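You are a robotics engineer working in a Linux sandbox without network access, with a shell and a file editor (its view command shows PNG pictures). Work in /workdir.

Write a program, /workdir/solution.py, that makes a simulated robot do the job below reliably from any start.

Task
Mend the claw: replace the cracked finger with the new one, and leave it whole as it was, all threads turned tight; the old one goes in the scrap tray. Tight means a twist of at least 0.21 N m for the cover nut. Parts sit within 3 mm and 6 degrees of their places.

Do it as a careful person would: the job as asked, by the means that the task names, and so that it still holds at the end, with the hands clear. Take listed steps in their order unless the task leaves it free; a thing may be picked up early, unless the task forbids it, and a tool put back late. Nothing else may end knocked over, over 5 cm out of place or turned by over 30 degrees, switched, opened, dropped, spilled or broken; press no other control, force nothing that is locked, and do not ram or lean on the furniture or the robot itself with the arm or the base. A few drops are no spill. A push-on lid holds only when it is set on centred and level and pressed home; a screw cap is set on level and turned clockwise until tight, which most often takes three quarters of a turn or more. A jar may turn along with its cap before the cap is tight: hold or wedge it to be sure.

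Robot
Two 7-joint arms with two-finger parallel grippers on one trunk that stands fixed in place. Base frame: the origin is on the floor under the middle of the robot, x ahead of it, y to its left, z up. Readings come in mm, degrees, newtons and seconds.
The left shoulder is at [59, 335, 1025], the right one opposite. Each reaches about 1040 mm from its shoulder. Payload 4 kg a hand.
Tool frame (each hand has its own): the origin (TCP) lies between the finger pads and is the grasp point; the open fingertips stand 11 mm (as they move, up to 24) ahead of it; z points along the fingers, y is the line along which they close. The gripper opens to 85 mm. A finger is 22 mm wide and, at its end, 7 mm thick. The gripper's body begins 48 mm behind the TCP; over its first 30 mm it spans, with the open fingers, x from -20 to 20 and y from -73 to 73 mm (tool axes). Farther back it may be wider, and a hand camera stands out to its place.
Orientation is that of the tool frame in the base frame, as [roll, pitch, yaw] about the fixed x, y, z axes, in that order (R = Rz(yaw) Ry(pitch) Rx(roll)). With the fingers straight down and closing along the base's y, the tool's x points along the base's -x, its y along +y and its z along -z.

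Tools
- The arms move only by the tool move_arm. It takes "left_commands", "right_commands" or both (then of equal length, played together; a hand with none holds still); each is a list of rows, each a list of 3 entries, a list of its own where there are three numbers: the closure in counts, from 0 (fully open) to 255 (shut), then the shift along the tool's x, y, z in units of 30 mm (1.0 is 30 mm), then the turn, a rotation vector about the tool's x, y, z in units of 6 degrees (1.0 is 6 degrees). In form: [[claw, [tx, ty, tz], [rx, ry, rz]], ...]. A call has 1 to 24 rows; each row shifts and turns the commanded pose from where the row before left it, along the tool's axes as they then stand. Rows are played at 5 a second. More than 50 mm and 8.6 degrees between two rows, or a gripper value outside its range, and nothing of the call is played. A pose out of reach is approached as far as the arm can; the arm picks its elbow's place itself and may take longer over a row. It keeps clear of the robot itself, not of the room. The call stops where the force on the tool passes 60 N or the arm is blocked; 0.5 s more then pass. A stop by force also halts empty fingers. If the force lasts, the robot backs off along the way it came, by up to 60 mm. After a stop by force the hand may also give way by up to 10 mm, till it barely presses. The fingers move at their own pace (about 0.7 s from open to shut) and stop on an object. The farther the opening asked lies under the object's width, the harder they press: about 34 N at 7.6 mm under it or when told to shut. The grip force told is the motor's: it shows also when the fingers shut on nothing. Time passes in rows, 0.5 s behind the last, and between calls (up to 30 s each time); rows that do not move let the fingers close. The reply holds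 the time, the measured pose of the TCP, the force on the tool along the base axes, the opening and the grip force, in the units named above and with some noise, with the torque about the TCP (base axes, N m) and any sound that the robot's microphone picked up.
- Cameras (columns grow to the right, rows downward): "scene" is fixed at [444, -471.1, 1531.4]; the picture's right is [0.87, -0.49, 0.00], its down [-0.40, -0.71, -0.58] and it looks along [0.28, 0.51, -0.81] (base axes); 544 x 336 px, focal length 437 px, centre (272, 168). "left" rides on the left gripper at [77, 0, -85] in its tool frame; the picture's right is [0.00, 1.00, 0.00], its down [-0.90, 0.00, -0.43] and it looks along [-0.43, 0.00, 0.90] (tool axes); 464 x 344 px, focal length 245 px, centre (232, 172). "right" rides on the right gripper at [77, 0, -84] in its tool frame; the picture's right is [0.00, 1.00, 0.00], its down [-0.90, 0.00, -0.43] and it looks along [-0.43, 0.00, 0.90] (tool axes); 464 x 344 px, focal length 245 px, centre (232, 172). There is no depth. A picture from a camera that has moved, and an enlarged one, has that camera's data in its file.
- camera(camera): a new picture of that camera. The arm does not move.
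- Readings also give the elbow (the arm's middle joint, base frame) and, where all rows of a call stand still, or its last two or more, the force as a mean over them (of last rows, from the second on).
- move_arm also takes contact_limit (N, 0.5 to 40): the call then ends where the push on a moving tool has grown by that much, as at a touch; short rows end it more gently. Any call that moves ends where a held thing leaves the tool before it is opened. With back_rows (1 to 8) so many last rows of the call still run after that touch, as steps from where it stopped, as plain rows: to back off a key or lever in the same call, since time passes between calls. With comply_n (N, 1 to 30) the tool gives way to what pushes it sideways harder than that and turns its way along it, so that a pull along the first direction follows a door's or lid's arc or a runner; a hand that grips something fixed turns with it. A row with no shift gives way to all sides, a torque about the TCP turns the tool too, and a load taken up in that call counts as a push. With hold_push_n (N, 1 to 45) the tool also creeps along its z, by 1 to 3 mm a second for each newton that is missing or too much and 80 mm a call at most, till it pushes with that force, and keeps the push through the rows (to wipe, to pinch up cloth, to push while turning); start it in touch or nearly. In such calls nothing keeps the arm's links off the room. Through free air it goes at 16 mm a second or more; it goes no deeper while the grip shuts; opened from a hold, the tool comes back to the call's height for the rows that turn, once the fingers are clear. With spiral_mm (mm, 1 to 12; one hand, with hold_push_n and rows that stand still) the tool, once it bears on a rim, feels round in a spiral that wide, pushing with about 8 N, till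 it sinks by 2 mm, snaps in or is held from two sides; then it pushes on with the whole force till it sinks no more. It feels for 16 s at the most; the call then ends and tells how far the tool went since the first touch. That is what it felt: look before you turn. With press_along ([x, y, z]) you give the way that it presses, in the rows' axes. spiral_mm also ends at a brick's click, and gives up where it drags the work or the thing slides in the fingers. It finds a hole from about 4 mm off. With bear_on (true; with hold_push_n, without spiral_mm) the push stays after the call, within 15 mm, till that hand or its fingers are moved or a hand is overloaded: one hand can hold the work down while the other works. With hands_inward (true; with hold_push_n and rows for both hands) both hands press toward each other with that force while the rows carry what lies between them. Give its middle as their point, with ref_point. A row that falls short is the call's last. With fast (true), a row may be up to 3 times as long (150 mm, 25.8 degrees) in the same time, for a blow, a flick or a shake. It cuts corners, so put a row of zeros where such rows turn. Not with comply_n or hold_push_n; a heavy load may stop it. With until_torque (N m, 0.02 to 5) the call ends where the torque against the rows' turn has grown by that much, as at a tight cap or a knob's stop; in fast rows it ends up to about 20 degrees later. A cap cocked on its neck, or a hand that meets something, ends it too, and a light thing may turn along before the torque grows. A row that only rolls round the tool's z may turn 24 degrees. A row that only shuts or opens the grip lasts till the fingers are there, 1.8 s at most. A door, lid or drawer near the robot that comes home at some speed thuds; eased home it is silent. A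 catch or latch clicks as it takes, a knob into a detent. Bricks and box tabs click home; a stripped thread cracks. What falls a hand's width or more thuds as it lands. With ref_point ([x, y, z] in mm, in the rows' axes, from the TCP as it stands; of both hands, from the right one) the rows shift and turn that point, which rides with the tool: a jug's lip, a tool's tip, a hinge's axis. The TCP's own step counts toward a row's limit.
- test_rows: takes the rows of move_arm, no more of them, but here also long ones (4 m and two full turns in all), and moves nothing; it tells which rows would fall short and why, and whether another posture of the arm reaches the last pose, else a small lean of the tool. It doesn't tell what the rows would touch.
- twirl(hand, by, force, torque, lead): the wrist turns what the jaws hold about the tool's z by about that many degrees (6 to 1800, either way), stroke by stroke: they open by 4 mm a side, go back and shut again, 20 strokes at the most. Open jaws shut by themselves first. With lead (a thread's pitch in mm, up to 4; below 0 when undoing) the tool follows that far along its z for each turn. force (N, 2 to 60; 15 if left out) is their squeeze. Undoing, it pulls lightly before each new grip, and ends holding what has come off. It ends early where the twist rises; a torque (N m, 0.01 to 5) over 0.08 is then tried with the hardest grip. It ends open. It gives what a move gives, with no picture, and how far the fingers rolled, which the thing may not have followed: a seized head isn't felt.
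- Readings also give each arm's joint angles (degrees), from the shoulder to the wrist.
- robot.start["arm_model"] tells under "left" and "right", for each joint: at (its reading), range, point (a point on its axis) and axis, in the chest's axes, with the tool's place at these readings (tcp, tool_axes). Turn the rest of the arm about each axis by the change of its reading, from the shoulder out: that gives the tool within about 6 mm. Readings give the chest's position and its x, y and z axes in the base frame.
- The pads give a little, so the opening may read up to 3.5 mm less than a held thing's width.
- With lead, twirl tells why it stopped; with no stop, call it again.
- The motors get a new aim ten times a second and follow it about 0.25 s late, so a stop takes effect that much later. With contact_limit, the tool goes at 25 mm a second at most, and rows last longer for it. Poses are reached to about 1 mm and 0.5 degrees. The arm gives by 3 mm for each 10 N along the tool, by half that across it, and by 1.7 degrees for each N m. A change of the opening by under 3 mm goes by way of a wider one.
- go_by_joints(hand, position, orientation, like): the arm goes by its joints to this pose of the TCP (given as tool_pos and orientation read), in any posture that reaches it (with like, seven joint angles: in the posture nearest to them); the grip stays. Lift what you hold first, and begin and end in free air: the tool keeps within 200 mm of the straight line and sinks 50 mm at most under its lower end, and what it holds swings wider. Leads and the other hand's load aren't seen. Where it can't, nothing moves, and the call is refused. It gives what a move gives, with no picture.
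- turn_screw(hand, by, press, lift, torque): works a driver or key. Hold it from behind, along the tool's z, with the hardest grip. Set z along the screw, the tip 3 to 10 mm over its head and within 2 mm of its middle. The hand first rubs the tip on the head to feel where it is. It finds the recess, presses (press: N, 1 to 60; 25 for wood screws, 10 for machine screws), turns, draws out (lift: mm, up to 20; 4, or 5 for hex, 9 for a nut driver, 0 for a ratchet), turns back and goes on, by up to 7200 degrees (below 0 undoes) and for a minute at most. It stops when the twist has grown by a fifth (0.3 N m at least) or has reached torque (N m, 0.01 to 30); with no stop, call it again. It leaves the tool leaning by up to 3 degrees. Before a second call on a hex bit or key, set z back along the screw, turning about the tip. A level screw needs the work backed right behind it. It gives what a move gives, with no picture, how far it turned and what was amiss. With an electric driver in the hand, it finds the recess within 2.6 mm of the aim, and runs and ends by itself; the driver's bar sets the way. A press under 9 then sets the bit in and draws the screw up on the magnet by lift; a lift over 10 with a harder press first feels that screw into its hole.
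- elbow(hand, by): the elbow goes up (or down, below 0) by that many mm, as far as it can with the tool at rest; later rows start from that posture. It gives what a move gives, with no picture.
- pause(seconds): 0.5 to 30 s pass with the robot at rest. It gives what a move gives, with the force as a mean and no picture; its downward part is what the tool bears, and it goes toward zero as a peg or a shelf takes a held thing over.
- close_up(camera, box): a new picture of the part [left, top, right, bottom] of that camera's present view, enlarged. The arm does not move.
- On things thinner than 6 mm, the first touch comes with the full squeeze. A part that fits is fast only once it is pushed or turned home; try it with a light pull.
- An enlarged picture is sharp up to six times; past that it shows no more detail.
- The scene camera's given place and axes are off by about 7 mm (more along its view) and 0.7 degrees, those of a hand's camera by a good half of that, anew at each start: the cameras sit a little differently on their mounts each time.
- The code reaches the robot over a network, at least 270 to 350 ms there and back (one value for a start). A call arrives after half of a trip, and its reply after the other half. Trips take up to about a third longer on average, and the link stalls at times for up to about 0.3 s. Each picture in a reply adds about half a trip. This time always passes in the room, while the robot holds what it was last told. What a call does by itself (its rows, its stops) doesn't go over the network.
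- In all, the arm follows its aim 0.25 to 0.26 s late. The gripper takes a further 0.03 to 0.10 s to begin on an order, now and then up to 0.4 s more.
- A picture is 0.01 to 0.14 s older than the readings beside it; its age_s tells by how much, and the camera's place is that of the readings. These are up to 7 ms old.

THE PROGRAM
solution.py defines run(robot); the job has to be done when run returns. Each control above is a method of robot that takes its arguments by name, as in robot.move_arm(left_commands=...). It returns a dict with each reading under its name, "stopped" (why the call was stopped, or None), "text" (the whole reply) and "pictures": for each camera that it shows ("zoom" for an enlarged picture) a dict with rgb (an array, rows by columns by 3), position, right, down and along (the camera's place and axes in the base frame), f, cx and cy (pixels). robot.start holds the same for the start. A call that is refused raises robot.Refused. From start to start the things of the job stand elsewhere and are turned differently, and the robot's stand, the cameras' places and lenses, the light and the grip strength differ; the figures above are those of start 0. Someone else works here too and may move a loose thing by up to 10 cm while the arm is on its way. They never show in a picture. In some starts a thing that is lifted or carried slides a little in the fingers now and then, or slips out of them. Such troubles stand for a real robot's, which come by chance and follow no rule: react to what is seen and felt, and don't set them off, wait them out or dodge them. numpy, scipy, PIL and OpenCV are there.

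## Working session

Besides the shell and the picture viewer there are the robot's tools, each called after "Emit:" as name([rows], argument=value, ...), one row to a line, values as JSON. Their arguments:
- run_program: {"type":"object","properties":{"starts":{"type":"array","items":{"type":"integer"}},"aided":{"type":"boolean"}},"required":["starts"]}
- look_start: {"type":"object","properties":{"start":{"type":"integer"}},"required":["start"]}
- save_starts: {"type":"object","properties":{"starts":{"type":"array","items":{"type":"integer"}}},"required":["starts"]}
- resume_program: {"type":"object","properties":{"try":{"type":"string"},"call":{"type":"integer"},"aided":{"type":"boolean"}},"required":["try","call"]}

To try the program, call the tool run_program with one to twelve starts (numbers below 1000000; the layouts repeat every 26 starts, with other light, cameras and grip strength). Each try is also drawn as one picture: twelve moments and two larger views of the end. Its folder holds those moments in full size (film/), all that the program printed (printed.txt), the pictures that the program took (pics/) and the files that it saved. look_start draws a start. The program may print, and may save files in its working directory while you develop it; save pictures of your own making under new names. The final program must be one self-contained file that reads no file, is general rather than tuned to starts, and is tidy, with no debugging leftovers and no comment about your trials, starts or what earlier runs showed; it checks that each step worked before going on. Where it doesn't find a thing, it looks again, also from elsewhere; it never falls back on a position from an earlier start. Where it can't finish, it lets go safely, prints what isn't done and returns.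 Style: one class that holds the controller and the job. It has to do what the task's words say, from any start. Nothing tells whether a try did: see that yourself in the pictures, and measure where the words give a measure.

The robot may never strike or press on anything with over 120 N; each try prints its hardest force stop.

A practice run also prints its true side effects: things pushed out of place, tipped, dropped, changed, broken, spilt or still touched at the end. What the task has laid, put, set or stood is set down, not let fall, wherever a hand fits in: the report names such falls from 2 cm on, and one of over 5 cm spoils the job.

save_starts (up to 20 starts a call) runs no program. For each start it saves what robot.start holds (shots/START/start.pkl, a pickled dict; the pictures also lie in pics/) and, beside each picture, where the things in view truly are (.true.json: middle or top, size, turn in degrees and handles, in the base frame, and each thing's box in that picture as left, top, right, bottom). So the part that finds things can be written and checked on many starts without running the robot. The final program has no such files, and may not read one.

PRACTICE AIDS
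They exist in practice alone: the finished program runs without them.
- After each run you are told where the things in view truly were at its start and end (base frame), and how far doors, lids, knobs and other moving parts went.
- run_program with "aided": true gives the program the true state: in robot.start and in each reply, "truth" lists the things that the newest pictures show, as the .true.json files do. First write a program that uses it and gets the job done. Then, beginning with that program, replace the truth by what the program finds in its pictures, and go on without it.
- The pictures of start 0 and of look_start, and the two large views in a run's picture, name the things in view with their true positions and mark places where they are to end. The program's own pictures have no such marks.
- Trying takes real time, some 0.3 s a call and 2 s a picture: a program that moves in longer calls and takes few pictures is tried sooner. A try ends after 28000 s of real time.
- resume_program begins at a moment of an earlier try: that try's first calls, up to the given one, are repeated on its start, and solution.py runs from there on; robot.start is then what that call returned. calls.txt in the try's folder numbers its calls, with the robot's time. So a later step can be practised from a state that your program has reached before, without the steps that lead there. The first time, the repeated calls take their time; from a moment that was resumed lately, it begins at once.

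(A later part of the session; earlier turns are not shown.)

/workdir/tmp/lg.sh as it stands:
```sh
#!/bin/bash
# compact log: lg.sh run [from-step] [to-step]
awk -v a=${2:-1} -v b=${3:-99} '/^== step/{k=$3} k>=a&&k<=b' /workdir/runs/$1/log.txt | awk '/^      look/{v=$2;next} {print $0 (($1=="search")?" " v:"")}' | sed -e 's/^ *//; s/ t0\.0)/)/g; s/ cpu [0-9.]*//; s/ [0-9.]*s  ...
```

View /workdir/runs/014_start8/film.png

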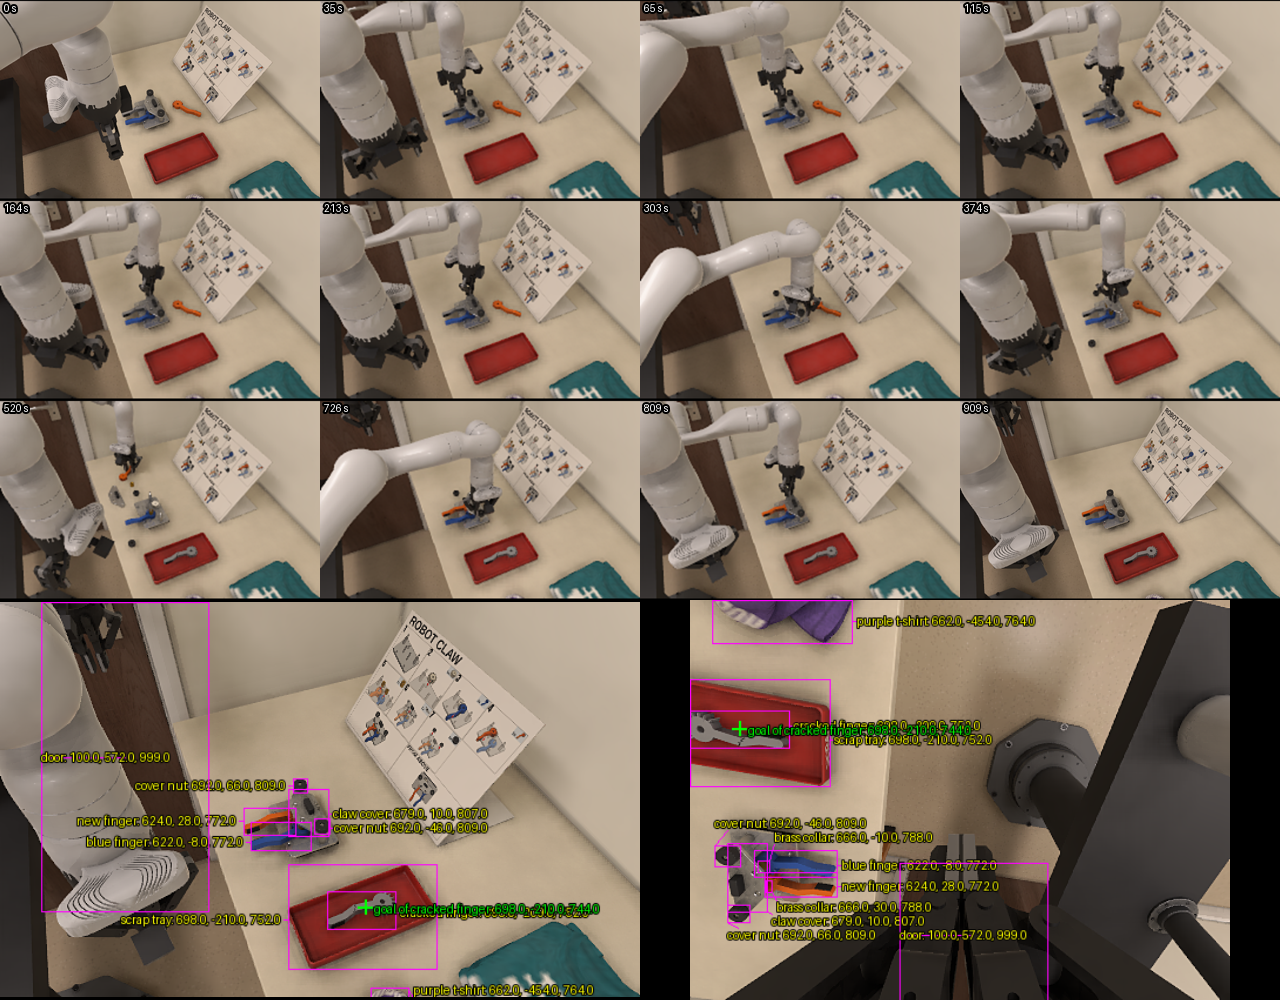

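```bash
cd /workdir && tmp/lg.sh 014_start16 | grep -B2 -A22 "Setback" | cut -c1-150; tmp/lg.sh 014_start8 7 7 | grep -v "^confirm\|^NEW" | cut -c1-150; for s in 0 8 16; do tmp/lg.sh 014_start$s | grep "^slide_on\|^twist\|went\|^height\|^exam" | cut -c1-150; done
```

```text
COLLAR 1 (0.5 19.7 40.0 y-0.0) 0.78 v019
confirm l collar t339 -> 1.0 (0.5 19.7 40.0 y-0.0) w 18.1 TRUE off [ 0.1 -0.3 0.3] y 0 t 0
Setback: the collar slipped out of the fingers.
COLLAR 1 (7.1 29.0 5.4 y24.1) 0.63 v020
COLLAR 2 (0.2 20.4 40.0 y-39.7 t1.1) 0.74 v022
examine l collar t353 -> 1.0 (0.2 20.4 40.0 y-39.7 t1.1) w 85.2 TRUE off [ 0.6 -0.5 0.3] y 6 t 0
choose_grip l collar t353 -> (0.2 20.2 68.5 y-90.0 t180.0)
COLLAR 1 (0.4 20.2 40.0 y-39.7 t1.1) 0.81 v023
confirm l collar t359 -> 1.0 (0.4 20.2 40.0 y-39.7 t1.1) w 85.2 TRUE off [ 0.3 -0.5 0.3] y 6 t 0
choose_grip l collar t359 -> (0.5 20.0 68.5 y-90.0 t180.0)
pick l collar t367 -> 0.0 (1.4 20.3 66.1 y-39.7 t1.1) w 18.2 TRUE off [-0.3 -0.3 0.2] y 7 t 0
choose_place l collar t367 -> (-110.0 100.0 27.7 y-154.4 t179.1)
set_down l collar t380 (-110.1 98.4 0.0 y-104.1) w 29.6 TRUE off [-0.1 0.4 0.3] y -58 t 0
== step 6 t 379.5
choose_grip l cracked finger t380 -> (-50.0 26.9 51.5 y3.0 t180.0)
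OLD_FINGER 1 (0.1 19.7 24.0 y-0.2) 0.55 v024
confirm l cracked finger t384 -> 1.0 (0.1 19.7 24.0 y-0.2) w 85.2 TRUE off [-0.2 -0.6 0.3] y 0 t 0
choose_grip l cracked finger t384 -> (-49.9 26.8 51.5 y2.8 t180.0)
OLD_FINGER 1 (0.6 19.3 24.0 y-0.4) 0.46 v025
confirm l cracked finger t392 -> 1.0 (0.6 19.3 24.0 y-0.4) w 14.5 TRUE off [-0.7 -0.7 0.3] y 0 t 0
pick l cracked finger t395 -> 1.0 (0.5 19.1 64.8 y-0.7 t0.2) w 14.5 TRUE off [-0.6 -0.7 0.4] y -1 t 0
set_down l cracked finger t406 (30.6 -203.6 0.0 y-0.1) w 25.3 TRUE off [-0.8 -0.3 4.3] y 0 t 0
TRAY 1 (32.5 -219.7 0.0 y-179.9) 0.58 v026
confirm l tray t408 -> 1.0 (32.5 -219.7 0.0 y-179.9) w 85.1 TRUE off [ 0. -0.8 -0.2] y 0 t 0
OLD_FINGER 1 (29.6 -203.9 4.0 y-0.2) 0.61 v027
== step 7 t 438.3
choose_grip r new finger t438 -> (143.9 -49.3 31.3 y129.9 t156.0)
choose_grip r new finger t445 -> (144.0 -49.3 31.3 y129.8 t156.0)
pick r new finger t454 -> 0.0 (127.3 2.2 7.4 y126.9 t0.1) w 15.3 TRUE off [-0.5 0.5 2.8] y 125 t 10
choose_place r new finger t454 -> (-60.0 -100.0 45.5 y149.5 t179.9)
set_down r new finger t467 (-100.6 -71.2 -1.0 y146.7 t24.1) w 25.4 TRUE off [0.9 2.9 2.1] y 145 t 0
examine r new finger t476 -> 1.0 (-96.9 -65.4 0.0 y145.6) w 84.5 TRUE off [-0.9 0.4 0.1] y 145 t 0
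choose_grip l new finger t481 -> (-59.5 -99.4 27.5 y-31.4 t180.0)
choose_grip l new finger t484 -> (-59.6 -99.3 27.5 y-31.7 t180.0)
pick l new finger t494 -> 0.0 (-96.8 -66.3 10.5 y146.1 t0.1) w 14.3 TRUE off [-0.1 -1. 0.4] y 146 t 0
choose_place l new finger t494 -> (10.0 280.0 27.3 y46.8 t179.9)
set_down l new finger t508 (-29.7 249.8 0.0 y-135.7) w 25.0 TRUE off [ 0.4 -0.1 0. ] y -136 t 0
choose_grip l new finger t508 -> (10.9 279.7 27.5 y-132.7 t180.0)
choose_grip l new finger t513 -> (10.3 280.0 27.5 y-132.6 t180.0)
pick l new finger t523 -> 1.0 (-29.3 249.5 10.3 y-134.6) w 14.4 TRUE off [ 0.6 -0.4 -0.3] y -135 t 0
slide_on l new finger t534 (0.4 19.5 24.0 y-0.1 t0.1) w 14.4 F [-0.4 -0.6 0.5] TRUE off [-0.4 1.2 -0.1] y 0 t 0
straighten l new finger t539 (-0.0 20.0 24.0 y-1.0) w 84.6 TRUE off [0.1 0. 0. ] y -1 t 0
height_at l t31 -> 83.67
height_at r t61 -> 81.95
examine r tray t81 -> 1.0 (13.7 -141.1 0.0 y-3.6) w 84.9 TRUE off [-3. 0.1 -0.3] y -3 t 0
examine l new finger t96 -> 1.0 (27.1 117.6 0.0 y-146.8) w 84.5 TRUE off [0.7 0.7 0.4] y -147 t 0
slide_on l new finger t465 (0.7 19.9 24.0 y-0.0 t0.1) w 14.4 F [ 1.2 0.9 -0.5] TRUE off [-0.8 0.3 0.5] y 0 t 0
! the left tool went since the first touch: [-0.8, 0.4, 0.1]
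slide_on l collar t502 (-0.5 20.7 39.9 y-77.1 t0.5) w 17.9 F [ 0.2 -0.5 1.1] TRUE off [ 0.9 -0.3 0.5] y -77 t 1
! the right tool went since the first touch: [-0.6, 2.5, -0.1]
! the right tool went since the first touch: [-1.0, -0.4, -0.1]
! the right tool went since the first touch: [-0.5, 6.6, -19.1]
slide_on r cover t586 (-1.8 9.7 56.1 y0.1 t0.2) w 12.0 F [ 0.7 -0.4 1.4] TRUE off [ 0. -9.7 0.9] y 0 t 0
height_at r t593 -> 77.1
slide_on r nut t614 (25.9 -56.0 68.6 y-121.8) w 27.1 F [-0.4 0. 0. ] TRUE off [-1.8 0. 0.6] y -31 t 0
twist r t757 -> 0.36
height_at r t764 -> 76.9
slide_on l nut t788 (26.1 55.7 68.8 y-42.4 t0.1) w 27.5 F [ 0.3 -0.1 0. ] TRUE off [0.1 0.8 0.6] y 51 t 0
twist l t927 -> 0.46
height_at l t934 -> 77.1
height_at l t29 -> 82.55
height_at r t60 -> 77.84
examine r tray t79 -> 1.0 (32.8 -219.5 0.0 y-0.0) w 84.8 TRUE off [-1.4 0.4 -0.4] y 0 t 0
examine r new finger t91 -> 1.0 (127.3 1.5 0.0 y126.9) w 84.8 TRUE off [-0.5 0.3 0.1] y 127 t 0
examine r new finger t476 -> 1.0 (-96.9 -65.4 0.0 y145.6) w 84.5 TRUE off [-0.9 0.4 0.1] y 145 t 0
slide_on l new finger t534 (0.4 19.5 24.0 y-0.1 t0.1) w 14.4 F [-0.4 -0.6 0.5] TRUE off [-0.4 1.2 -0.1] y 0 t 0
slide_on l collar t562 (-0.0 20.0 40.0 y-73.4 t0.2) w 18.1 F [-0.2 0.1 0.7] TRUE off [-0.6 -0.2 0. ] y -75 t 0
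slide_on l cover t587 (-0.2 -0.3 56.2 y0.1 t0.2) w 11.8 F [-0.5 0. 0.2] TRUE off [0.4 0.1 0.6] y 0 t 0
height_at l t594 -> 76.7
slide_on r nut t618 (25.7 -56.7 68.8 y-93.1 t0.1) w 27.8 F [ 0.4 0.6 -0.1] TRUE off [-0.5 1.7 0.3] y -2 t 0
twist r t734 -> 0.3
twist r t742 -> 0.35
height_at r t749 -> 76.7
slide_on l nut t773 (26.2 55.5 68.7 y-56.9 t0.2) w 27.2 F [ 0.1 -0.6 0.2] TRUE off [0.1 0.3 0.3] y 33 t 0
twist l t897 -> 0.37
height_at l t904 -> 76.6
height_at l t25 -> 79.27
examine l tray t45 -> 1.0 (32.4 -219.6 0.0 y179.9) w 85.2 TRUE off [ 0.2 -0.8 -0.2] y 0 t 0
examine l new finger t57 -> 1.0 (-49.1 140.2 0.0 y-46.3) w 85.2 TRUE off [ 0.1 -0.4 0.3] y -46 t 0
examine l collar t353 -> 1.0 (0.2 20.4 40.0 y-39.7 t1.1) w 85.2 TRUE off [ 0.6 -0.5 0.3] y 6 t 0
! the left tool went since the first touch: [-0.6, 1.9, -36.0]
slide_on l new finger t440 (0.6 20.2 24.0 y0.8 t0.3) w 14.3 F [-0.1 -1.1 1.2] TRUE off [-0.7 -0.8 0.2] y 1 t 0
slide_on l collar t467 (-0.3 19.3 40.2 y-163.9 t0.1) w 18.0 F [-0.9 0.2 0.6] TRUE off [-0.7 -0.4 0.1] y -118 t 0
slide_on l cover t493 (0.3 -1.0 56.0 y0.0 t0.2) w 12.0 F [0.3 0.6 0.3] TRUE off [-0.7 0.3 1.1] y 0 t 0
height_at l t500 -> 76.8
slide_on l nut t520 (26.0 -55.9 68.9 y-64.5 t0.2) w 27.4 F [-0.6 0.6 0.4] TRUE off [ 0.5 -0.9 0.4] y 31 t 0
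twist l t639 -> -0.07
twist l t656 -> 0.32
twist l t665 -> 0.34
height_at l t672 -> 77.0
slide_on l nut t693 (26.1 56.1 68.8 y-73.0 t0.1) w 27.1 F [ 0.8 -0.5 -0.2] TRUE off [-0.3 -0.2 0.5] y 31 t 0
twist l t812 -> 0.32
twist l t817 -> 0.34
height_at l t825 -> 77.0
```

```bash
cd /workdir && wc -l src/*.py && cat tmp/build.py
```

```text
  238 src/a_shapes.py
  331 src/b_pictures.py
  718 src/c_job.py
   76 src/dev.py
 1363 total
import sys,pickle
s=''.join(open('/workdir/src/'+f).read() for f in('a_shapes.py','b_pictures.py','c_job.py'))
if sys.argv[1:]!=['final']:
    O=eval('dict(%s)'%','.join(sys.argv[1:]))
    if 'resume' in O:
        r,k=O['resume']; O['resume']=f'/workdir/runs/{r}/state{k}.pkl'; t=pickle.load(open(O['resume'],'rb'))['time']
        print('resume at call',[l.split()[0] for l in open(f'/workdir/runs/{r}/calls.txt') if l[0].isdigit() and float(l.split()[1])<=t+.06][-1])
    s+='\nOPT=%r\n'%O+open('/workdir/src/dev.py').read()
compile(s,'s','exec'); open('/workdir/solution.py','w').write(s)
```

```bash
cd /workdir && cat src/a_shapes.py src/b_pictures.py
```

```text
"""Mends the robot claw: swaps its cracked finger for the new one.

Lengths are in mm, angles in degrees, poses are 4 x 4 matrices. The claw's frame has its origin
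on the table under the middle of the two finger axles; x points away from the fingertips and
the cracked finger is on the +y side. A part's own frame has its origin at its underside.
"""
from itertools import product
from types import SimpleNamespace

import cv2
import numpy as np
from numpy.linalg import inv, norm
from scipy import ndimage
from scipy.spatial.transform import Rotation


# ---------------------------------------------------------------- poses

def pose_of(x=0.0, y=0.0, z=0.0, rx=0.0, ry=0.0, rz=0.0):
    """The pose with this shift and rotation vector."""
    return poses_of(np.array([[x, y, z, rx, ry, rz]], float))[0]


def poses_of(steps):
    poses = np.tile(np.eye(4), (len(steps), 1, 1))
    poses[:, :3, :3] = Rotation.from_rotvec(steps[:, 3:], degrees=True).as_matrix()
    poses[:, :3, 3] = steps[:, :3]
    return poses


def step_of(pose):
    return np.r_[pose[:3, 3], Rotation.from_matrix(pose[:3, :3]).as_rotvec(degrees=True)]


def steps_along(poses):
    return np.array([step_of(inv(a) @ b) for a, b in zip(poses, poses[1:])])


def moved(pose, points):
    return np.asarray(points, float) @ pose[:3, :3].T + pose[:3, 3]


def raised(pose, by):
    return pose_of(z=by) @ pose


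def at_height(pose, z):
    return raised(pose, z - pose[2, 3])


def turned(pose, rx=0.0, ry=0.0, rz=0.0, about=None):
    """The pose turned about the base axes through a point, by default its own origin."""
    pivot = pose_of(*(pose[:3, 3] if about is None else about))
    return pivot @ pose_of(rx=rx, ry=ry, rz=rz) @ inv(pivot) @ pose


def downward(x, y, z, yaw=0.0):
    """A tool pose with the fingers straight down and the camera on the side given by yaw."""
    return pose_of(x, y, z, rz=yaw) @ np.diag([1.0, -1.0, -1.0, 1.0])


def wrap(angle, period=360.0):
    return (angle + period / 2) % period - period / 2


def bearing(vector):
    return float(np.degrees(np.arctan2(vector[1], vector[0])))


def heading(angle):
    return np.array([np.cos(np.radians(angle)), np.sin(np.radians(angle)), 0.0])


def yaw_of(tool):
    return bearing((tool[0, 0] - tool[1, 1], tool[1, 0] + tool[0, 1]))


def tilt_of(pose):
    """The angle between a pose's z and the vertical, whichever way up it is."""
    return float(np.degrees(np.arccos(min(1.0, abs(pose[2, 2])))))


def unit(vectors):
    return vectors / np.maximum(norm(vectors, axis=-1, keepdims=True), 1e-9)


def lattice(ranges, pitch):
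    axes = [np.linspace(a, b, int(np.ceil((b - a) / pitch)) + 1) for a, b in ranges]
    return np.stack(np.meshgrid(*axes, indexing="ij"), -1).reshape(-1, len(ranges))


# ---------------------------------------------------------------- shapes

CELL = 0.25


def disc(radius, x=0.0, y=0.0, corners=32):
    angles = np.linspace(0, 2 * np.pi, corners, endpoint=False)
    return np.c_[x + radius * np.cos(angles), y + radius * np.sin(angles)]


def hull(*outlines):
    return cv2.convexHull(np.vstack(outlines).astype(np.float32))[:, 0].astype(float)


def box(x0, x1, y0, y1, radius=0.0):
    return hull(*[disc(radius, x, y, 16) for x in (x0 + radius, x1 - radius)
                  for y in (y0 + radius, y1 - radius)])


def teeth(root, tip, angles):
    flank = [(root - 1, 1.7), (tip - 3.2, 1.55), (tip, 0.35)]
    tooth = [(x, -y, 0) for x, y in flank] + [(x, y, 0) for x, y in flank[::-1]]
    return [moved(pose_of(rz=angle), tooth)[:, :2] for angle in angles]


def layer(low, high, outlines, holes=(), colour=""):
    """A slab between two heights: the union of the outlines, less the holes."""
    corner = np.vstack(outlines).min(0) - 1
    size = np.vstack(outlines).max(0) + 1 - corner
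    filled = np.zeros(np.ceil(size[::-1] / CELL).astype(int) + 1, np.uint8)
    for loops, value in ((outlines, 1), (holes, 0)):
        for loop in loops:
            cv2.fillPoly(filled, [np.round((loop - corner) / CELL).astype(np.int32)], value)
    return SimpleNamespace(low=np.r_[corner, low], high=np.r_[corner + size, high],
                           filled=filled, outlines=outlines, holes=holes, colour=colour)


def inside(slab, points):
    cells = np.round((points[..., :2] - slab.low[:2]) / CELL).astype(int)
    cells = np.clip(cells, 0, np.array(slab.filled.shape[::-1]) - 1)
    return slab.filled[cells[..., 1], cells[..., 0]] > 0


def bulk_of(slab):
    points = lattice(np.c_[slab.low, slab.high], 1.4)
    return points[inside(slab, points)]


def loop_edges(slab, loop, is_hole, spacing):
    """Samples on a loop's rims and upright edges: point, direction, the two faces' normals."""
    if (cv2.contourArea(loop.astype(np.float32), True) < 0) != is_hole:
        loop = loop[::-1]
    loop = np.c_[loop, np.zeros(len(loop))]
    sides = np.roll(loop, -1, 0) - loop
    ends = np.r_[0, np.cumsum(norm(sides, axis=1))]
    up, ways = np.array([0.0, 0.0, 1.0]), unit(sides)
    normals = np.cross(ways, up)
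    for along in np.arange(spacing / 2, ends[-1], spacing):
        i = np.searchsorted(ends, along) - 1
        point = loop[i] + ways[i] * (along - ends[i])
        if not inside(slab, point + 0.6 * normals[i]):
            yield point + up * slab.high[2], ways[i], normals[i], up
            yield point + up * slab.low[2], ways[i], normals[i], -up
    for i, point in enumerate(loop):
        if not is_hole and len(loop) > 8 and not inside(slab, point + 0.6 * normals[i]):
            for z in np.arange(slab.low[2] + spacing / 2, slab.high[2], spacing):
                yield point + up * z, up, normals[i], normals[i - 1]


def solid(*layers, spacing=2.0):
    """A body made of layers, with samples along all its edges and throughout its bulk."""
    edges = [("" if is_hole else slab.colour, edge) for slab in layers
             for loops, is_hole in ((slab.outlines, False), (slab.holes, True))
             for loop in loops for edge in loop_edges(slab, loop, is_hole, spacing)]
    samples = np.array([edge for _, edge in edges])
    beside = samples[:, 0] + 0.6 * samples[:, 2] - 0.1 * samples[:, 3]
    bare = ~np.any([inside(slab, beside) & (slab.low[2] < beside[:, 2]) & (beside[:, 2] < slab.high[2])
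                    for slab in layers], 0)
    points, ways, first, second = samples[bare].transpose(1, 0, 2)
    middle = (points.min(0) + points.max(0)) / 2
    return SimpleNamespace(layers=layers, points=points, ways=ways, first=first, second=second,
                           sharp=(first * second).sum(1) < 0.5, middle=middle,
                           colours=np.array([colour for colour, _ in edges])[bare],
                           bulk=np.vstack([bulk_of(slab) for slab in layers]),
                           radius=norm(points - middle, axis=1).max())


def hidden(body, points, eye):
    """Which of the points the body hides from the eye, all in the body's frame."""
    rays = unit(eye - points)
    rays[np.abs(rays) < 1e-6] = 1e-6
    blocked = np.zeros(len(points), bool)
    for slab in body.layers:
        a, b = (slab.low - points) / rays, (slab.high - points) / rays
        enter, leave = np.maximum(np.minimum(a, b).max(1), 2.5), np.maximum(a, b).min(1)
        crossing = np.flatnonzero(enter < leave)
        depths = np.linspace(enter[crossing], leave[crossing], 12)[..., None]
        blocked[crossing] |= inside(slab, points[crossing] + depths * rays[crossing]).sum(0) > 1
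    return blocked


ARM = np.vstack([[(0.0, 5.9), (-50.6, 14.0), (-75.8, 6.85)], disc(5.85, -100, 1, 16)[4:13],
                 [(-74.2, -4.85), (-49.8, 2.0), (0.0, -5.9)]])
MIRROR = np.array([1, -1])
AXLES, STUDS, STOPS = ((0, 20), (0, -20)), ((26, 56), (26, -56)), ((-32.5, 41), (-32.5, -41))
PLATE_Z, COLLAR_Z, COVER_Z, NUT_Z, TOP_Z = 24.0, 40.0, 56.0, 61.0, 77.0
AXLE_TOP, STUD_TOP, THREAD_LENGTH, THREAD_PITCH = 59.7, 75.5, 7.7, 1.25


def finger_body(colour, tooth_angles, arm):
    return solid(layer(0, 16, [disc(16.7), arm], [disc(4.6)], colour),
                 layer(2, 14, teeth(16.7, 22.5, tooth_angles), colour=colour))


def nut_layers(x, y, z):
    return (layer(z + 6, z + 16, [disc(13.7, x, y)], [disc(4.2, x, y)], "black"),
            layer(z, z + 6, [disc(8, x, y)], [disc(4.2, x, y)], "black"))


def cover_layers(z):
    outline = hull(*[disc(12, *at) for at in AXLES + STUDS])
    return (layer(z + 5, z + 20.5, [box(16.2, 27.8, -15.5, 15.5, 2)], colour="black"),
            layer(z, z + 5, [outline], [disc(4.8, *at) for at in AXLES + STUDS]))


NUT = solid(*nut_layers(0, 0, 0), spacing=1.5)
COLLAR = solid(layer(0, 16, [disc(9)], [disc(5.0)], "brass"), spacing=1.2)
COVER = solid(*cover_layers(0))
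NEW_FINGER = finger_body("orange", np.arange(-135, 46, 22.5), ARM)
OLD_FINGER = finger_body("grey", np.arange(-135, 46, 22.5), ARM)
BLUE_FINGER = finger_body("blue", np.arange(33.75, 147, 22.5), ARM * MIRROR)
TRAY = solid(layer(0, 25, [box(-120, 120, -55, 55, 8)], [box(-116, 116, -51, 51, 5)], "red"), spacing=5)
PLATE = layer(PLATE_Z - 5, PLATE_Z, [box(-43, 57, -69, 69, 9.5)])
FRAME = solid(
    PLATE,
    layer(PLATE_Z, 34, [disc(2.5, *at) for at in STOPS]),
    layer(PLATE_Z, COLLAR_Z, [disc(17, 35, 20)]),
    layer(PLATE_Z, AXLE_TOP, [disc(4, *at) for at in AXLES]),
    layer(COLLAR_Z, COVER_Z, [disc(9, *AXLES[1])], colour="brass"),
    layer(PLATE_Z, COVER_Z, [disc(7, *at) for at in STUDS]),
    layer(COVER_Z, STUD_TOP, [disc(4, *at) for at in STUDS]))
WHOLE_CLAW = solid(
    layer(PLATE_Z, COLLAR_Z, [ARM * MIRROR + AXLES[1]], colour="blue"),
    layer(PLATE_Z, COLLAR_Z, [ARM + AXLES[0]]),
    PLATE, *cover_layers(COVER_Z), *[nut_layers(*at, NUT_Z)[0] for at in STUDS])


# ---------------------------------------------------------------- the gripper

def tip_depth(width):
    """How far the fingertips stand ahead of the TCP at this opening."""
    return float(np.interp(width, [0, 18, 28, 35, 45, 65, 85],
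                           [24.3, 24.5, 23.9, 23.2, 21.6, 18.0, 11.3]))


def counts(width):
    return int(np.clip(round((85.3 - width) / 0.335), 0, 255))


def jaw_boxes(width):
    """The gripper's fingers as boxes (x, y and z ranges) in the tool frame."""
    y, tip = width / 2, tip_depth(width)
    half = [((-11, 11), (y, y + 7), (tip - 38, tip)),
            ((-9, 9), (y + 5, y + 13), (tip - 38, tip - 10)),
            ((-17, 17), (y + 1, y + 16), (tip - 55, tip - 38)),
            ((-20, 20), (0.6 * y + 1, y + 32), (tip - 70, tip - 52)),
            ((-20, 20), (0.3 * y, 0.4 * y + 57), (-78, tip - 70))]
    return half + [(xs, (-ys[1], -ys[0]), zs) for xs, ys, zs in half]


def gripper_cloud(width):
    """Points that fill the gripper, its camera and the wrist, in the tool frame."""
    body = [((-40, 40), (-45, 45), (-300, -78)), ((40, 105), (-25, 25), (-120, -70))]
    return np.vstack([lattice(ranges, 4 if i % 5 < 2 else 9) for i, ranges in enumerate(jaw_boxes(width))]
                     + [lattice(ranges, 20) for ranges in body])


# ---------------------------------------------------------------- pictures

def ramp(values, start, end):
    return np.clip((values - start) / (end - start), 0, 1)


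def colour_map(view, colour):
    """How well each pixel fits a named colour, from 0 to 1."""
    rgb = (view.rgb + 2) / view.tint
    r, g, b = np.moveaxis(rgb, -1, 0)
    top = rgb.max(-1)
    strength = 1 - rgb.min(-1) / top
    hue = np.degrees(np.arctan2(np.sqrt(3) * (g - b), 2 * r - g - b))
    if colour == "black":
        limit = 0.25 + 0.3 * ramp(b / r, 0.85, 1.1)
        return ramp(top / view.light - limit, 0.07, -0.07) * ramp(b / r, 1.9, 1.6) * ramp(r / g, 1.9, 1.5)
    if colour == "grey":
        return ramp(b / r, 1.05, 1.15) * ramp(b / r, 1.6, 1.4) * ramp(top / view.light, 0.45, 0.6)
    middle, width = {"red": (-3, 10), "orange": (19, 10), "brass": (44, 13), "blue": (-138, 22)}[colour]
    return ramp(np.abs(hue - middle), width + 3, width - 3) * ramp(strength, 0.35, 0.5) * ramp(top, 15, 30)


def colour_gradient(rgb):
    """The gradient, relative to the local brightness, of the channel that changes most."""
    gx, gy = (cv2.Sobel(rgb, cv2.CV_32F, *order) / 8 for order in ((1, 0), (0, 1)))
    best = np.argmax(gx * gx + gy * gy, -1)[..., None]
    light = cv2.blur(rgb.max(-1), (7, 7)) + 50
    return [np.take_along_axis(g, best, -1)[..., 0] / light for g in (gx, gy)]


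def sample(image, pixels):
    flat = pixels.reshape(-1, pixels.shape[-2], 2).astype(np.float32)
    values = cv2.remap(image, flat, None, cv2.INTER_LINEAR)
    return values.reshape(pixels.shape[:-1] + image.shape[2:])


def eye_of(view):
    return view.camera @ view.mount.error


def pixels_of(view, points):
    """Where points given in the camera's own frame appear."""
    return points[..., :2] / np.maximum(points[..., 2:], 1.0) * view.f + view.centre


def project(view, points):
    return pixels_of(view, moved(inv(eye_of(view)), points))


def on_plane(view, pixel, z):
    eye = eye_of(view)
    ray = eye[:3, :3] @ np.r_[(pixel - view.centre) / view.f, 1]
    return eye[:3, 3] + ray * (z - eye[2, 3]) / min(ray[2], -0.05)


def make_view(picture, mount, tool=None, width=0.0):
    """A picture with its camera's data and a mask of what the gripper's fingers leave free."""
    camera = np.eye(4)
    camera[:3] = np.array([picture[key] for key in ("right", "down", "along", "position")]).T
    rgb = cv2.GaussianBlur(np.asarray(picture["rgb"], np.float32), (0, 0), 0.8)
    view = SimpleNamespace(rgb=rgb, camera=camera, mount=mount, f=picture["f"], tool=tool, maps={},
                           centre=np.array([picture["cx"], picture["cy"]]) - 0.5,
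                           clear=np.ones(rgb.shape[:2], np.float32))
    for ranges in jaw_boxes(width) if tool is not None else ():
        outline = hull(project(view, moved(tool, lattice(ranges, 200))))
        cv2.fillConvexPoly(view.clear, np.round(outline).astype(np.int32), 0)
    view.clear = cv2.erode(view.clear, np.ones((5, 5)), borderValue=0, borderType=cv2.BORDER_CONSTANT)
    shown = rgb[view.clear > 0] if view.clear.any() else rgb[0]
    view.light = max(np.percentile(shown.max(1), 60), 60)
    if mount.tint is None:
        plain = np.median(shown[shown.min(1) >= np.median(shown.min(1))], 0)
        mount.tint = plain / plain.max()
    view.tint = mount.tint
    return view


def response_map(view, colour, blur):
    """Blurred edge directions (as doubled angles), or the slope of a colour's blurred patch."""
    key = (colour, blur)
    if key in view.maps:
        return view.maps[key]
    if blur:
        field = cv2.GaussianBlur(response_map(view, colour, 0), (0, 0), blur) * (2.5 * blur)
    elif colour:
        field = -np.dstack(np.gradient(colour_map(view, colour))[::-1])
    else:
        gx, gy = colour_gradient(view.rgb)
        thin = cv2.Canny(np.int16(gx * 4000), np.int16(gy * 4000), 20, 40, L2gradient=True) > 0
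        weight, angle = thin * ramp(np.hypot(gx, gy), 0.004, 0.03), 2 * np.arctan2(gy, gx)
        field = np.dstack([weight * np.cos(angle), weight * np.sin(angle)])
    view.maps[key] = field.astype(np.float32)
    return view.maps[key]


def edges_in_view(view, body, poses, chosen):
    """For each pose: the chosen samples' pixels, outward normals, and which show or outline it."""
    relative = inv(eye_of(view)) @ poses
    spin = relative[:, :3, :3].transpose(0, 2, 1)
    points = body.points[chosen] @ spin + relative[:, None, :3, 3]
    first, second = body.first[chosen] @ spin, body.second[chosen] @ spin
    faces = [(normal * points).sum(-1) < 0 for normal in (first, second)]
    across = np.cross(points, body.ways[chosen] @ spin)
    normals = unit(across[..., :2]) * np.sign((across * (first + second)).sum(-1))[..., None]
    outline = faces[0] ^ faces[1]
    return pixels_of(view, points), normals, outline | (faces[0] & body.sharp[chosen]), outline


def uncovered(view, body, pose, others=()):
    """The samples that neither the body itself nor one of the others (body, pose) hides."""
    points = body.points + 0.3 * (body.first + body.second)
    free = np.ones(len(points), bool)
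    for other, place in ((body, pose), *others):
        back = inv(place)
        free[free] = ~hidden(other, moved(back @ pose, points[free]), (back @ eye_of(view))[:3, 3])
    return np.flatnonzero(free)


def scale_at(view, point):
    """Pixels to a millimetre at this point."""
    return view.f / max(moved(inv(eye_of(view)), point)[2], 40.0)


def rate(views, body, poses, blur, others=None):
    """How well the pictures bear out each pose, from about 0 to 1; blur is the slack in mm."""
    sums = np.zeros((2, 3, len(poses)))
    for view in views:
        if others is None:
            chosen = np.unique(np.random.default_rng(0).integers(len(body.points), size=260))
        else:
            chosen = uncovered(view, body, poses[0], others)
        if len(chosen) == 0:
            continue
        pixels, normals, shown, outline = edges_in_view(view, body, poses, chosen)
        spread = blur * scale_at(view, moved(poses[0], body.middle))
        spread = 1.5 ** round(np.log(np.clip(spread, 1.0, 25.0)) / np.log(1.5))
        clear = sample(view.clear, pixels)
        nx, ny = normals[..., 0], normals[..., 1]
        field = sample(response_map(view, "", spread), pixels)
        lines = field[..., 0] * (nx * nx - ny * ny) + field[..., 1] * 2 * nx * ny
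        patches, colours = np.zeros_like(lines), body.colours[chosen]
        for colour in set(colours) - {""}:
            own = colours == colour
            slope = sample(response_map(view, colour, spread), pixels[:, own])
            patches[:, own] = (slope * normals[:, own]).sum(-1)
        for k, (values, weight) in enumerate(((lines, shown), (patches, outline & (colours != "")))):
            sums[k] += [(np.clip(values, -0.3, 1) * weight * clear).sum(1),
                        (weight * clear).sum(1), weight.sum(1)]
    scores = sums[:, 0] / (np.maximum(sums[:, 1], 0.6 * sums[:, 2]) + 1)
    return scores.mean(0) if (body.colours != "").any() else scores[0]


def edge_targets(view, body, pose, slack, others):
    """Pairs each visible sample with the picture's nearest clear edge along its normal."""
    chosen = uncovered(view, body, pose, others)
    pixels, normals, shown, _ = (a[0] for a in edges_in_view(view, body, pose[None], chosen))
    keep = shown & (sample(view.clear, pixels) > 0.99) if len(chosen) else shown
    if keep.sum() < 5:
        return None
    pixels, normals = pixels[keep], normals[keep]
    scale = scale_at(view, moved(pose, body.middle))
    spread = max(slack * scale, 1.0)
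    offsets = np.arange(-np.ceil(2.5 * spread), np.ceil(2.5 * spread) + 0.1, 0.5)
    if "gradient" not in view.maps:
        view.maps["gradient"] = np.dstack(colour_gradient(view.rgb)) * view.clear[..., None]
    slopes = sample(view.maps["gradient"], pixels[:, None] + normals[:, None] * offsets[:, None])
    along = np.abs((slopes * normals[:, None]).sum(-1))
    peaks = (along >= np.roll(along, 1, 1)) & (along > np.roll(along, -1, 1))
    peaks[:, [0, -1]] = False
    merit = (peaks * np.sqrt(ramp(along, 0.004, 0.06)) * (along > 0.85 * norm(slopes, axis=-1))
             * np.exp(-0.5 * (offsets / spread) ** 2))
    rows, best = np.arange(len(pixels)), np.clip(merit.argmax(1), 1, len(offsets) - 2)
    before, at, after = (along[rows, best + k] for k in (-1, 0, 1))
    shift = offsets[best] + np.clip(0.25 * (after - before) / (2 * at - before - after + 1e-9), -0.5, 0.5)
    return SimpleNamespace(view=view, chosen=chosen[keep], normals=normals, scale=scale,
                           pixels=pixels + normals * shift[:, None],
                           weight=np.sqrt(merit[rows, best]) / max(scale, 1.5))


def refine(views, body, pose, freedom, others=(), slacks=(1.5, 1.0, 0.7, 0.5, 0.4), mount=None):
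    """Draws the pose onto the pictures' edges. freedom gives the leeway of its six coordinates
    in its own axes. With a mount, the error of that camera's place is solved for as well."""
    leeway = np.r_[freedom, (5, 5, 5, 0.6, 0.6, 0.6) if mount else np.zeros(6)]
    free = np.flatnonzero(leeway)
    state = np.r_[np.zeros(6), step_of(mount.error) if mount else np.zeros(6)]

    def adopt(values):
        if mount:
            mount.error = pose_of(*values[6:])
        return pose @ pose_of(*values[:6])

    def misfit(values):
        trial = adopt(values)
        gaps = [((project(t.view, moved(trial, body.points[t.chosen])) - t.pixels)
                 * t.normals).sum(1) * t.weight for t in targets]
        return np.concatenate(gaps + [values[free] / leeway[free]])

    for slack in np.repeat(slacks, 2):
        targets = [edge_targets(view, body, adopt(state), slack, others) for view in views]
        targets = [target for target in targets if target]
        now = misfit(state)
        slopes = np.array([misfit(state + 0.01 * np.eye(12)[i]) - now for i in free]).T / 0.01
        state[free] -= np.linalg.lstsq(slopes, now, rcond=None)[0]
    return adopt(state)


def search(views, body, seeds, freedom, spread, others=()):
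    """The pose that fits best within about spread mm of one of the seeds, and its rating."""
    random = np.random.default_rng(1)
    centre = pose_of(*body.middle)
    reach = np.r_[1, 1, 1, np.full(3, min(80 / body.radius, 4.0))]
    poses, blur = np.array(seeds), float(spread)
    if len(poses) > 40:
        poses = poses[np.argsort(-rate(views, body, poses, blur))[:40]]
    while blur > 0.7:
        brood = max(50, 500 // len(poses))
        steps = random.normal(size=(len(poses), brood, 6)) * np.minimum(reach * blur, freedom)
        steps[:, 0] = 0
        trials = np.repeat(poses, brood, 0) @ centre @ poses_of(steps.reshape(-1, 6)) @ inv(centre)
        scores = rate(views, body, trials, 0.7 * blur).reshape(len(poses), brood)
        poses = trials.reshape(-1, brood, 4, 4)[np.arange(len(poses)), scores.argmax(1)]
        poses = poses[np.argsort(-scores.max(1))[:max(3, int(0.65 * len(poses)))]]
        blur *= 0.75
    finals = [refine(views, body, pose, freedom, others) for pose in poses[:3]]
    scores = [rate(views, body, pose[None], 0.7, others)[0] for pose in finals]
    return finals[int(np.argmax(scores))], max(scores)


def patches_of(view, colour, least=6):
    """The middles and areas, in pixels, of a colour's patches, largest first."""
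    mask = np.uint8(colour_map(view, colour) * view.clear > 0.5)
    _, _, stats, middles = cv2.connectedComponentsWithStats(mask)
    found = [(middle, area) for middle, area in zip(middles[1:], stats[1:, 4]) if area >= least]
    return sorted(found, key=lambda patch: -patch[1])


def blanked(view, things):
    """A copy of the view in which the coloured layer of each (body, pose) does not count."""
    view = SimpleNamespace(**{**vars(view), "clear": view.clear.copy(), "maps": {}})
    for body, pose in things:
        points = moved(pose, body.points[body.colours == body.layers[0].colour])
        cv2.fillConvexPoly(view.clear, np.round(hull(project(view, points))).astype(np.int32), 0)
    return view


def seeds_at(view, body, pixels, attitudes, floors, count=3000):
    """Random poses in which the body lies on one of the floors and covers one of the pixels."""
    random = np.random.default_rng(2)
    spins = np.c_[np.zeros((count, 5)), random.uniform(0, 360, count)]
    which = random.integers(len(attitudes), size=count)
    resting = np.array([raised(pose, -moved(pose, body.points)[:, 2].min()) for pose in attitudes])
    poses = poses_of(spins) @ resting[which]
    poses[:, 2, 3] += random.choice(floors, count)
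    bulk = bulk_of(body.layers[0])
    anchors = bulk.mean(0) + (random.choice(bulk, count) - bulk.mean(0)) * random.random((count, 1)) ** 2
    for pose, anchor, pixel in zip(poses, anchors, random.choice(pixels, count)):
        anchor = moved(pose, anchor)
        pose[:3, 3] += on_plane(view, pixel, anchor[2]) - anchor
    return poses


# ---------------------------------------------------------------- the table, in the claw's frame

MAP_PITCH = 2.0
MAP = lattice(((-360, 440), (-560, 560), (0, 0)), MAP_PITCH).reshape(401, 561, 3)


def cells_of(points):
    cells = np.round((points[..., :2] - MAP[0, 0, :2]) / MAP_PITCH).astype(int)
    return tuple(np.moveaxis(np.clip(cells, 0, np.array(MAP.shape[:2]) - 1), -1, 0))


def widened(grid, margin):
    size = 2 * round(margin / MAP_PITCH) + 1
    return cv2.dilate(np.float32(grid), cv2.getStructuringElement(cv2.MORPH_ELLIPSE, (size, size)))


def relief(things):
    """How high the things (body, pose) stand over each cell of the map."""
    heights = np.zeros(MAP.shape[:2])
    for body, pose in things:
        points = moved(pose, body.bulk)
        np.maximum.at(heights, cells_of(points), points[:, 2])
    return heights


def bare_table(views, claw):
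    """The cells that some view shows as plain table top, in one piece with that round the claw."""
    ring = np.abs(norm(MAP, axis=-1) - 125) < 35
    plain = np.zeros_like(ring)
    for view in views:
        pixels = project(view, moved(claw, MAP))
        shown = sample(view.clear, pixels) > 0.99
        tones = np.log(sample(view.rgb, pixels) + 5)
        tones -= np.median(tones[shown & ring] if (shown & ring).sum() > 3000 else tones[shown], 0)
        rough = cv2.dilate(np.hypot(*colour_gradient(view.rgb)), np.ones((3, 3)))
        plain |= (shown & (np.ptp(tones, axis=-1) < 0.1 + 0.3 * np.maximum(-tones[..., 1], 0))
                  & (np.abs(tones[..., 1]) < 0.45) & (sample(rough, pixels) < 0.025))
    labels = ndimage.label(ndimage.binary_opening(plain, iterations=3))[0]
    return np.isin(labels, labels[ring]) & (labels > 0)
```

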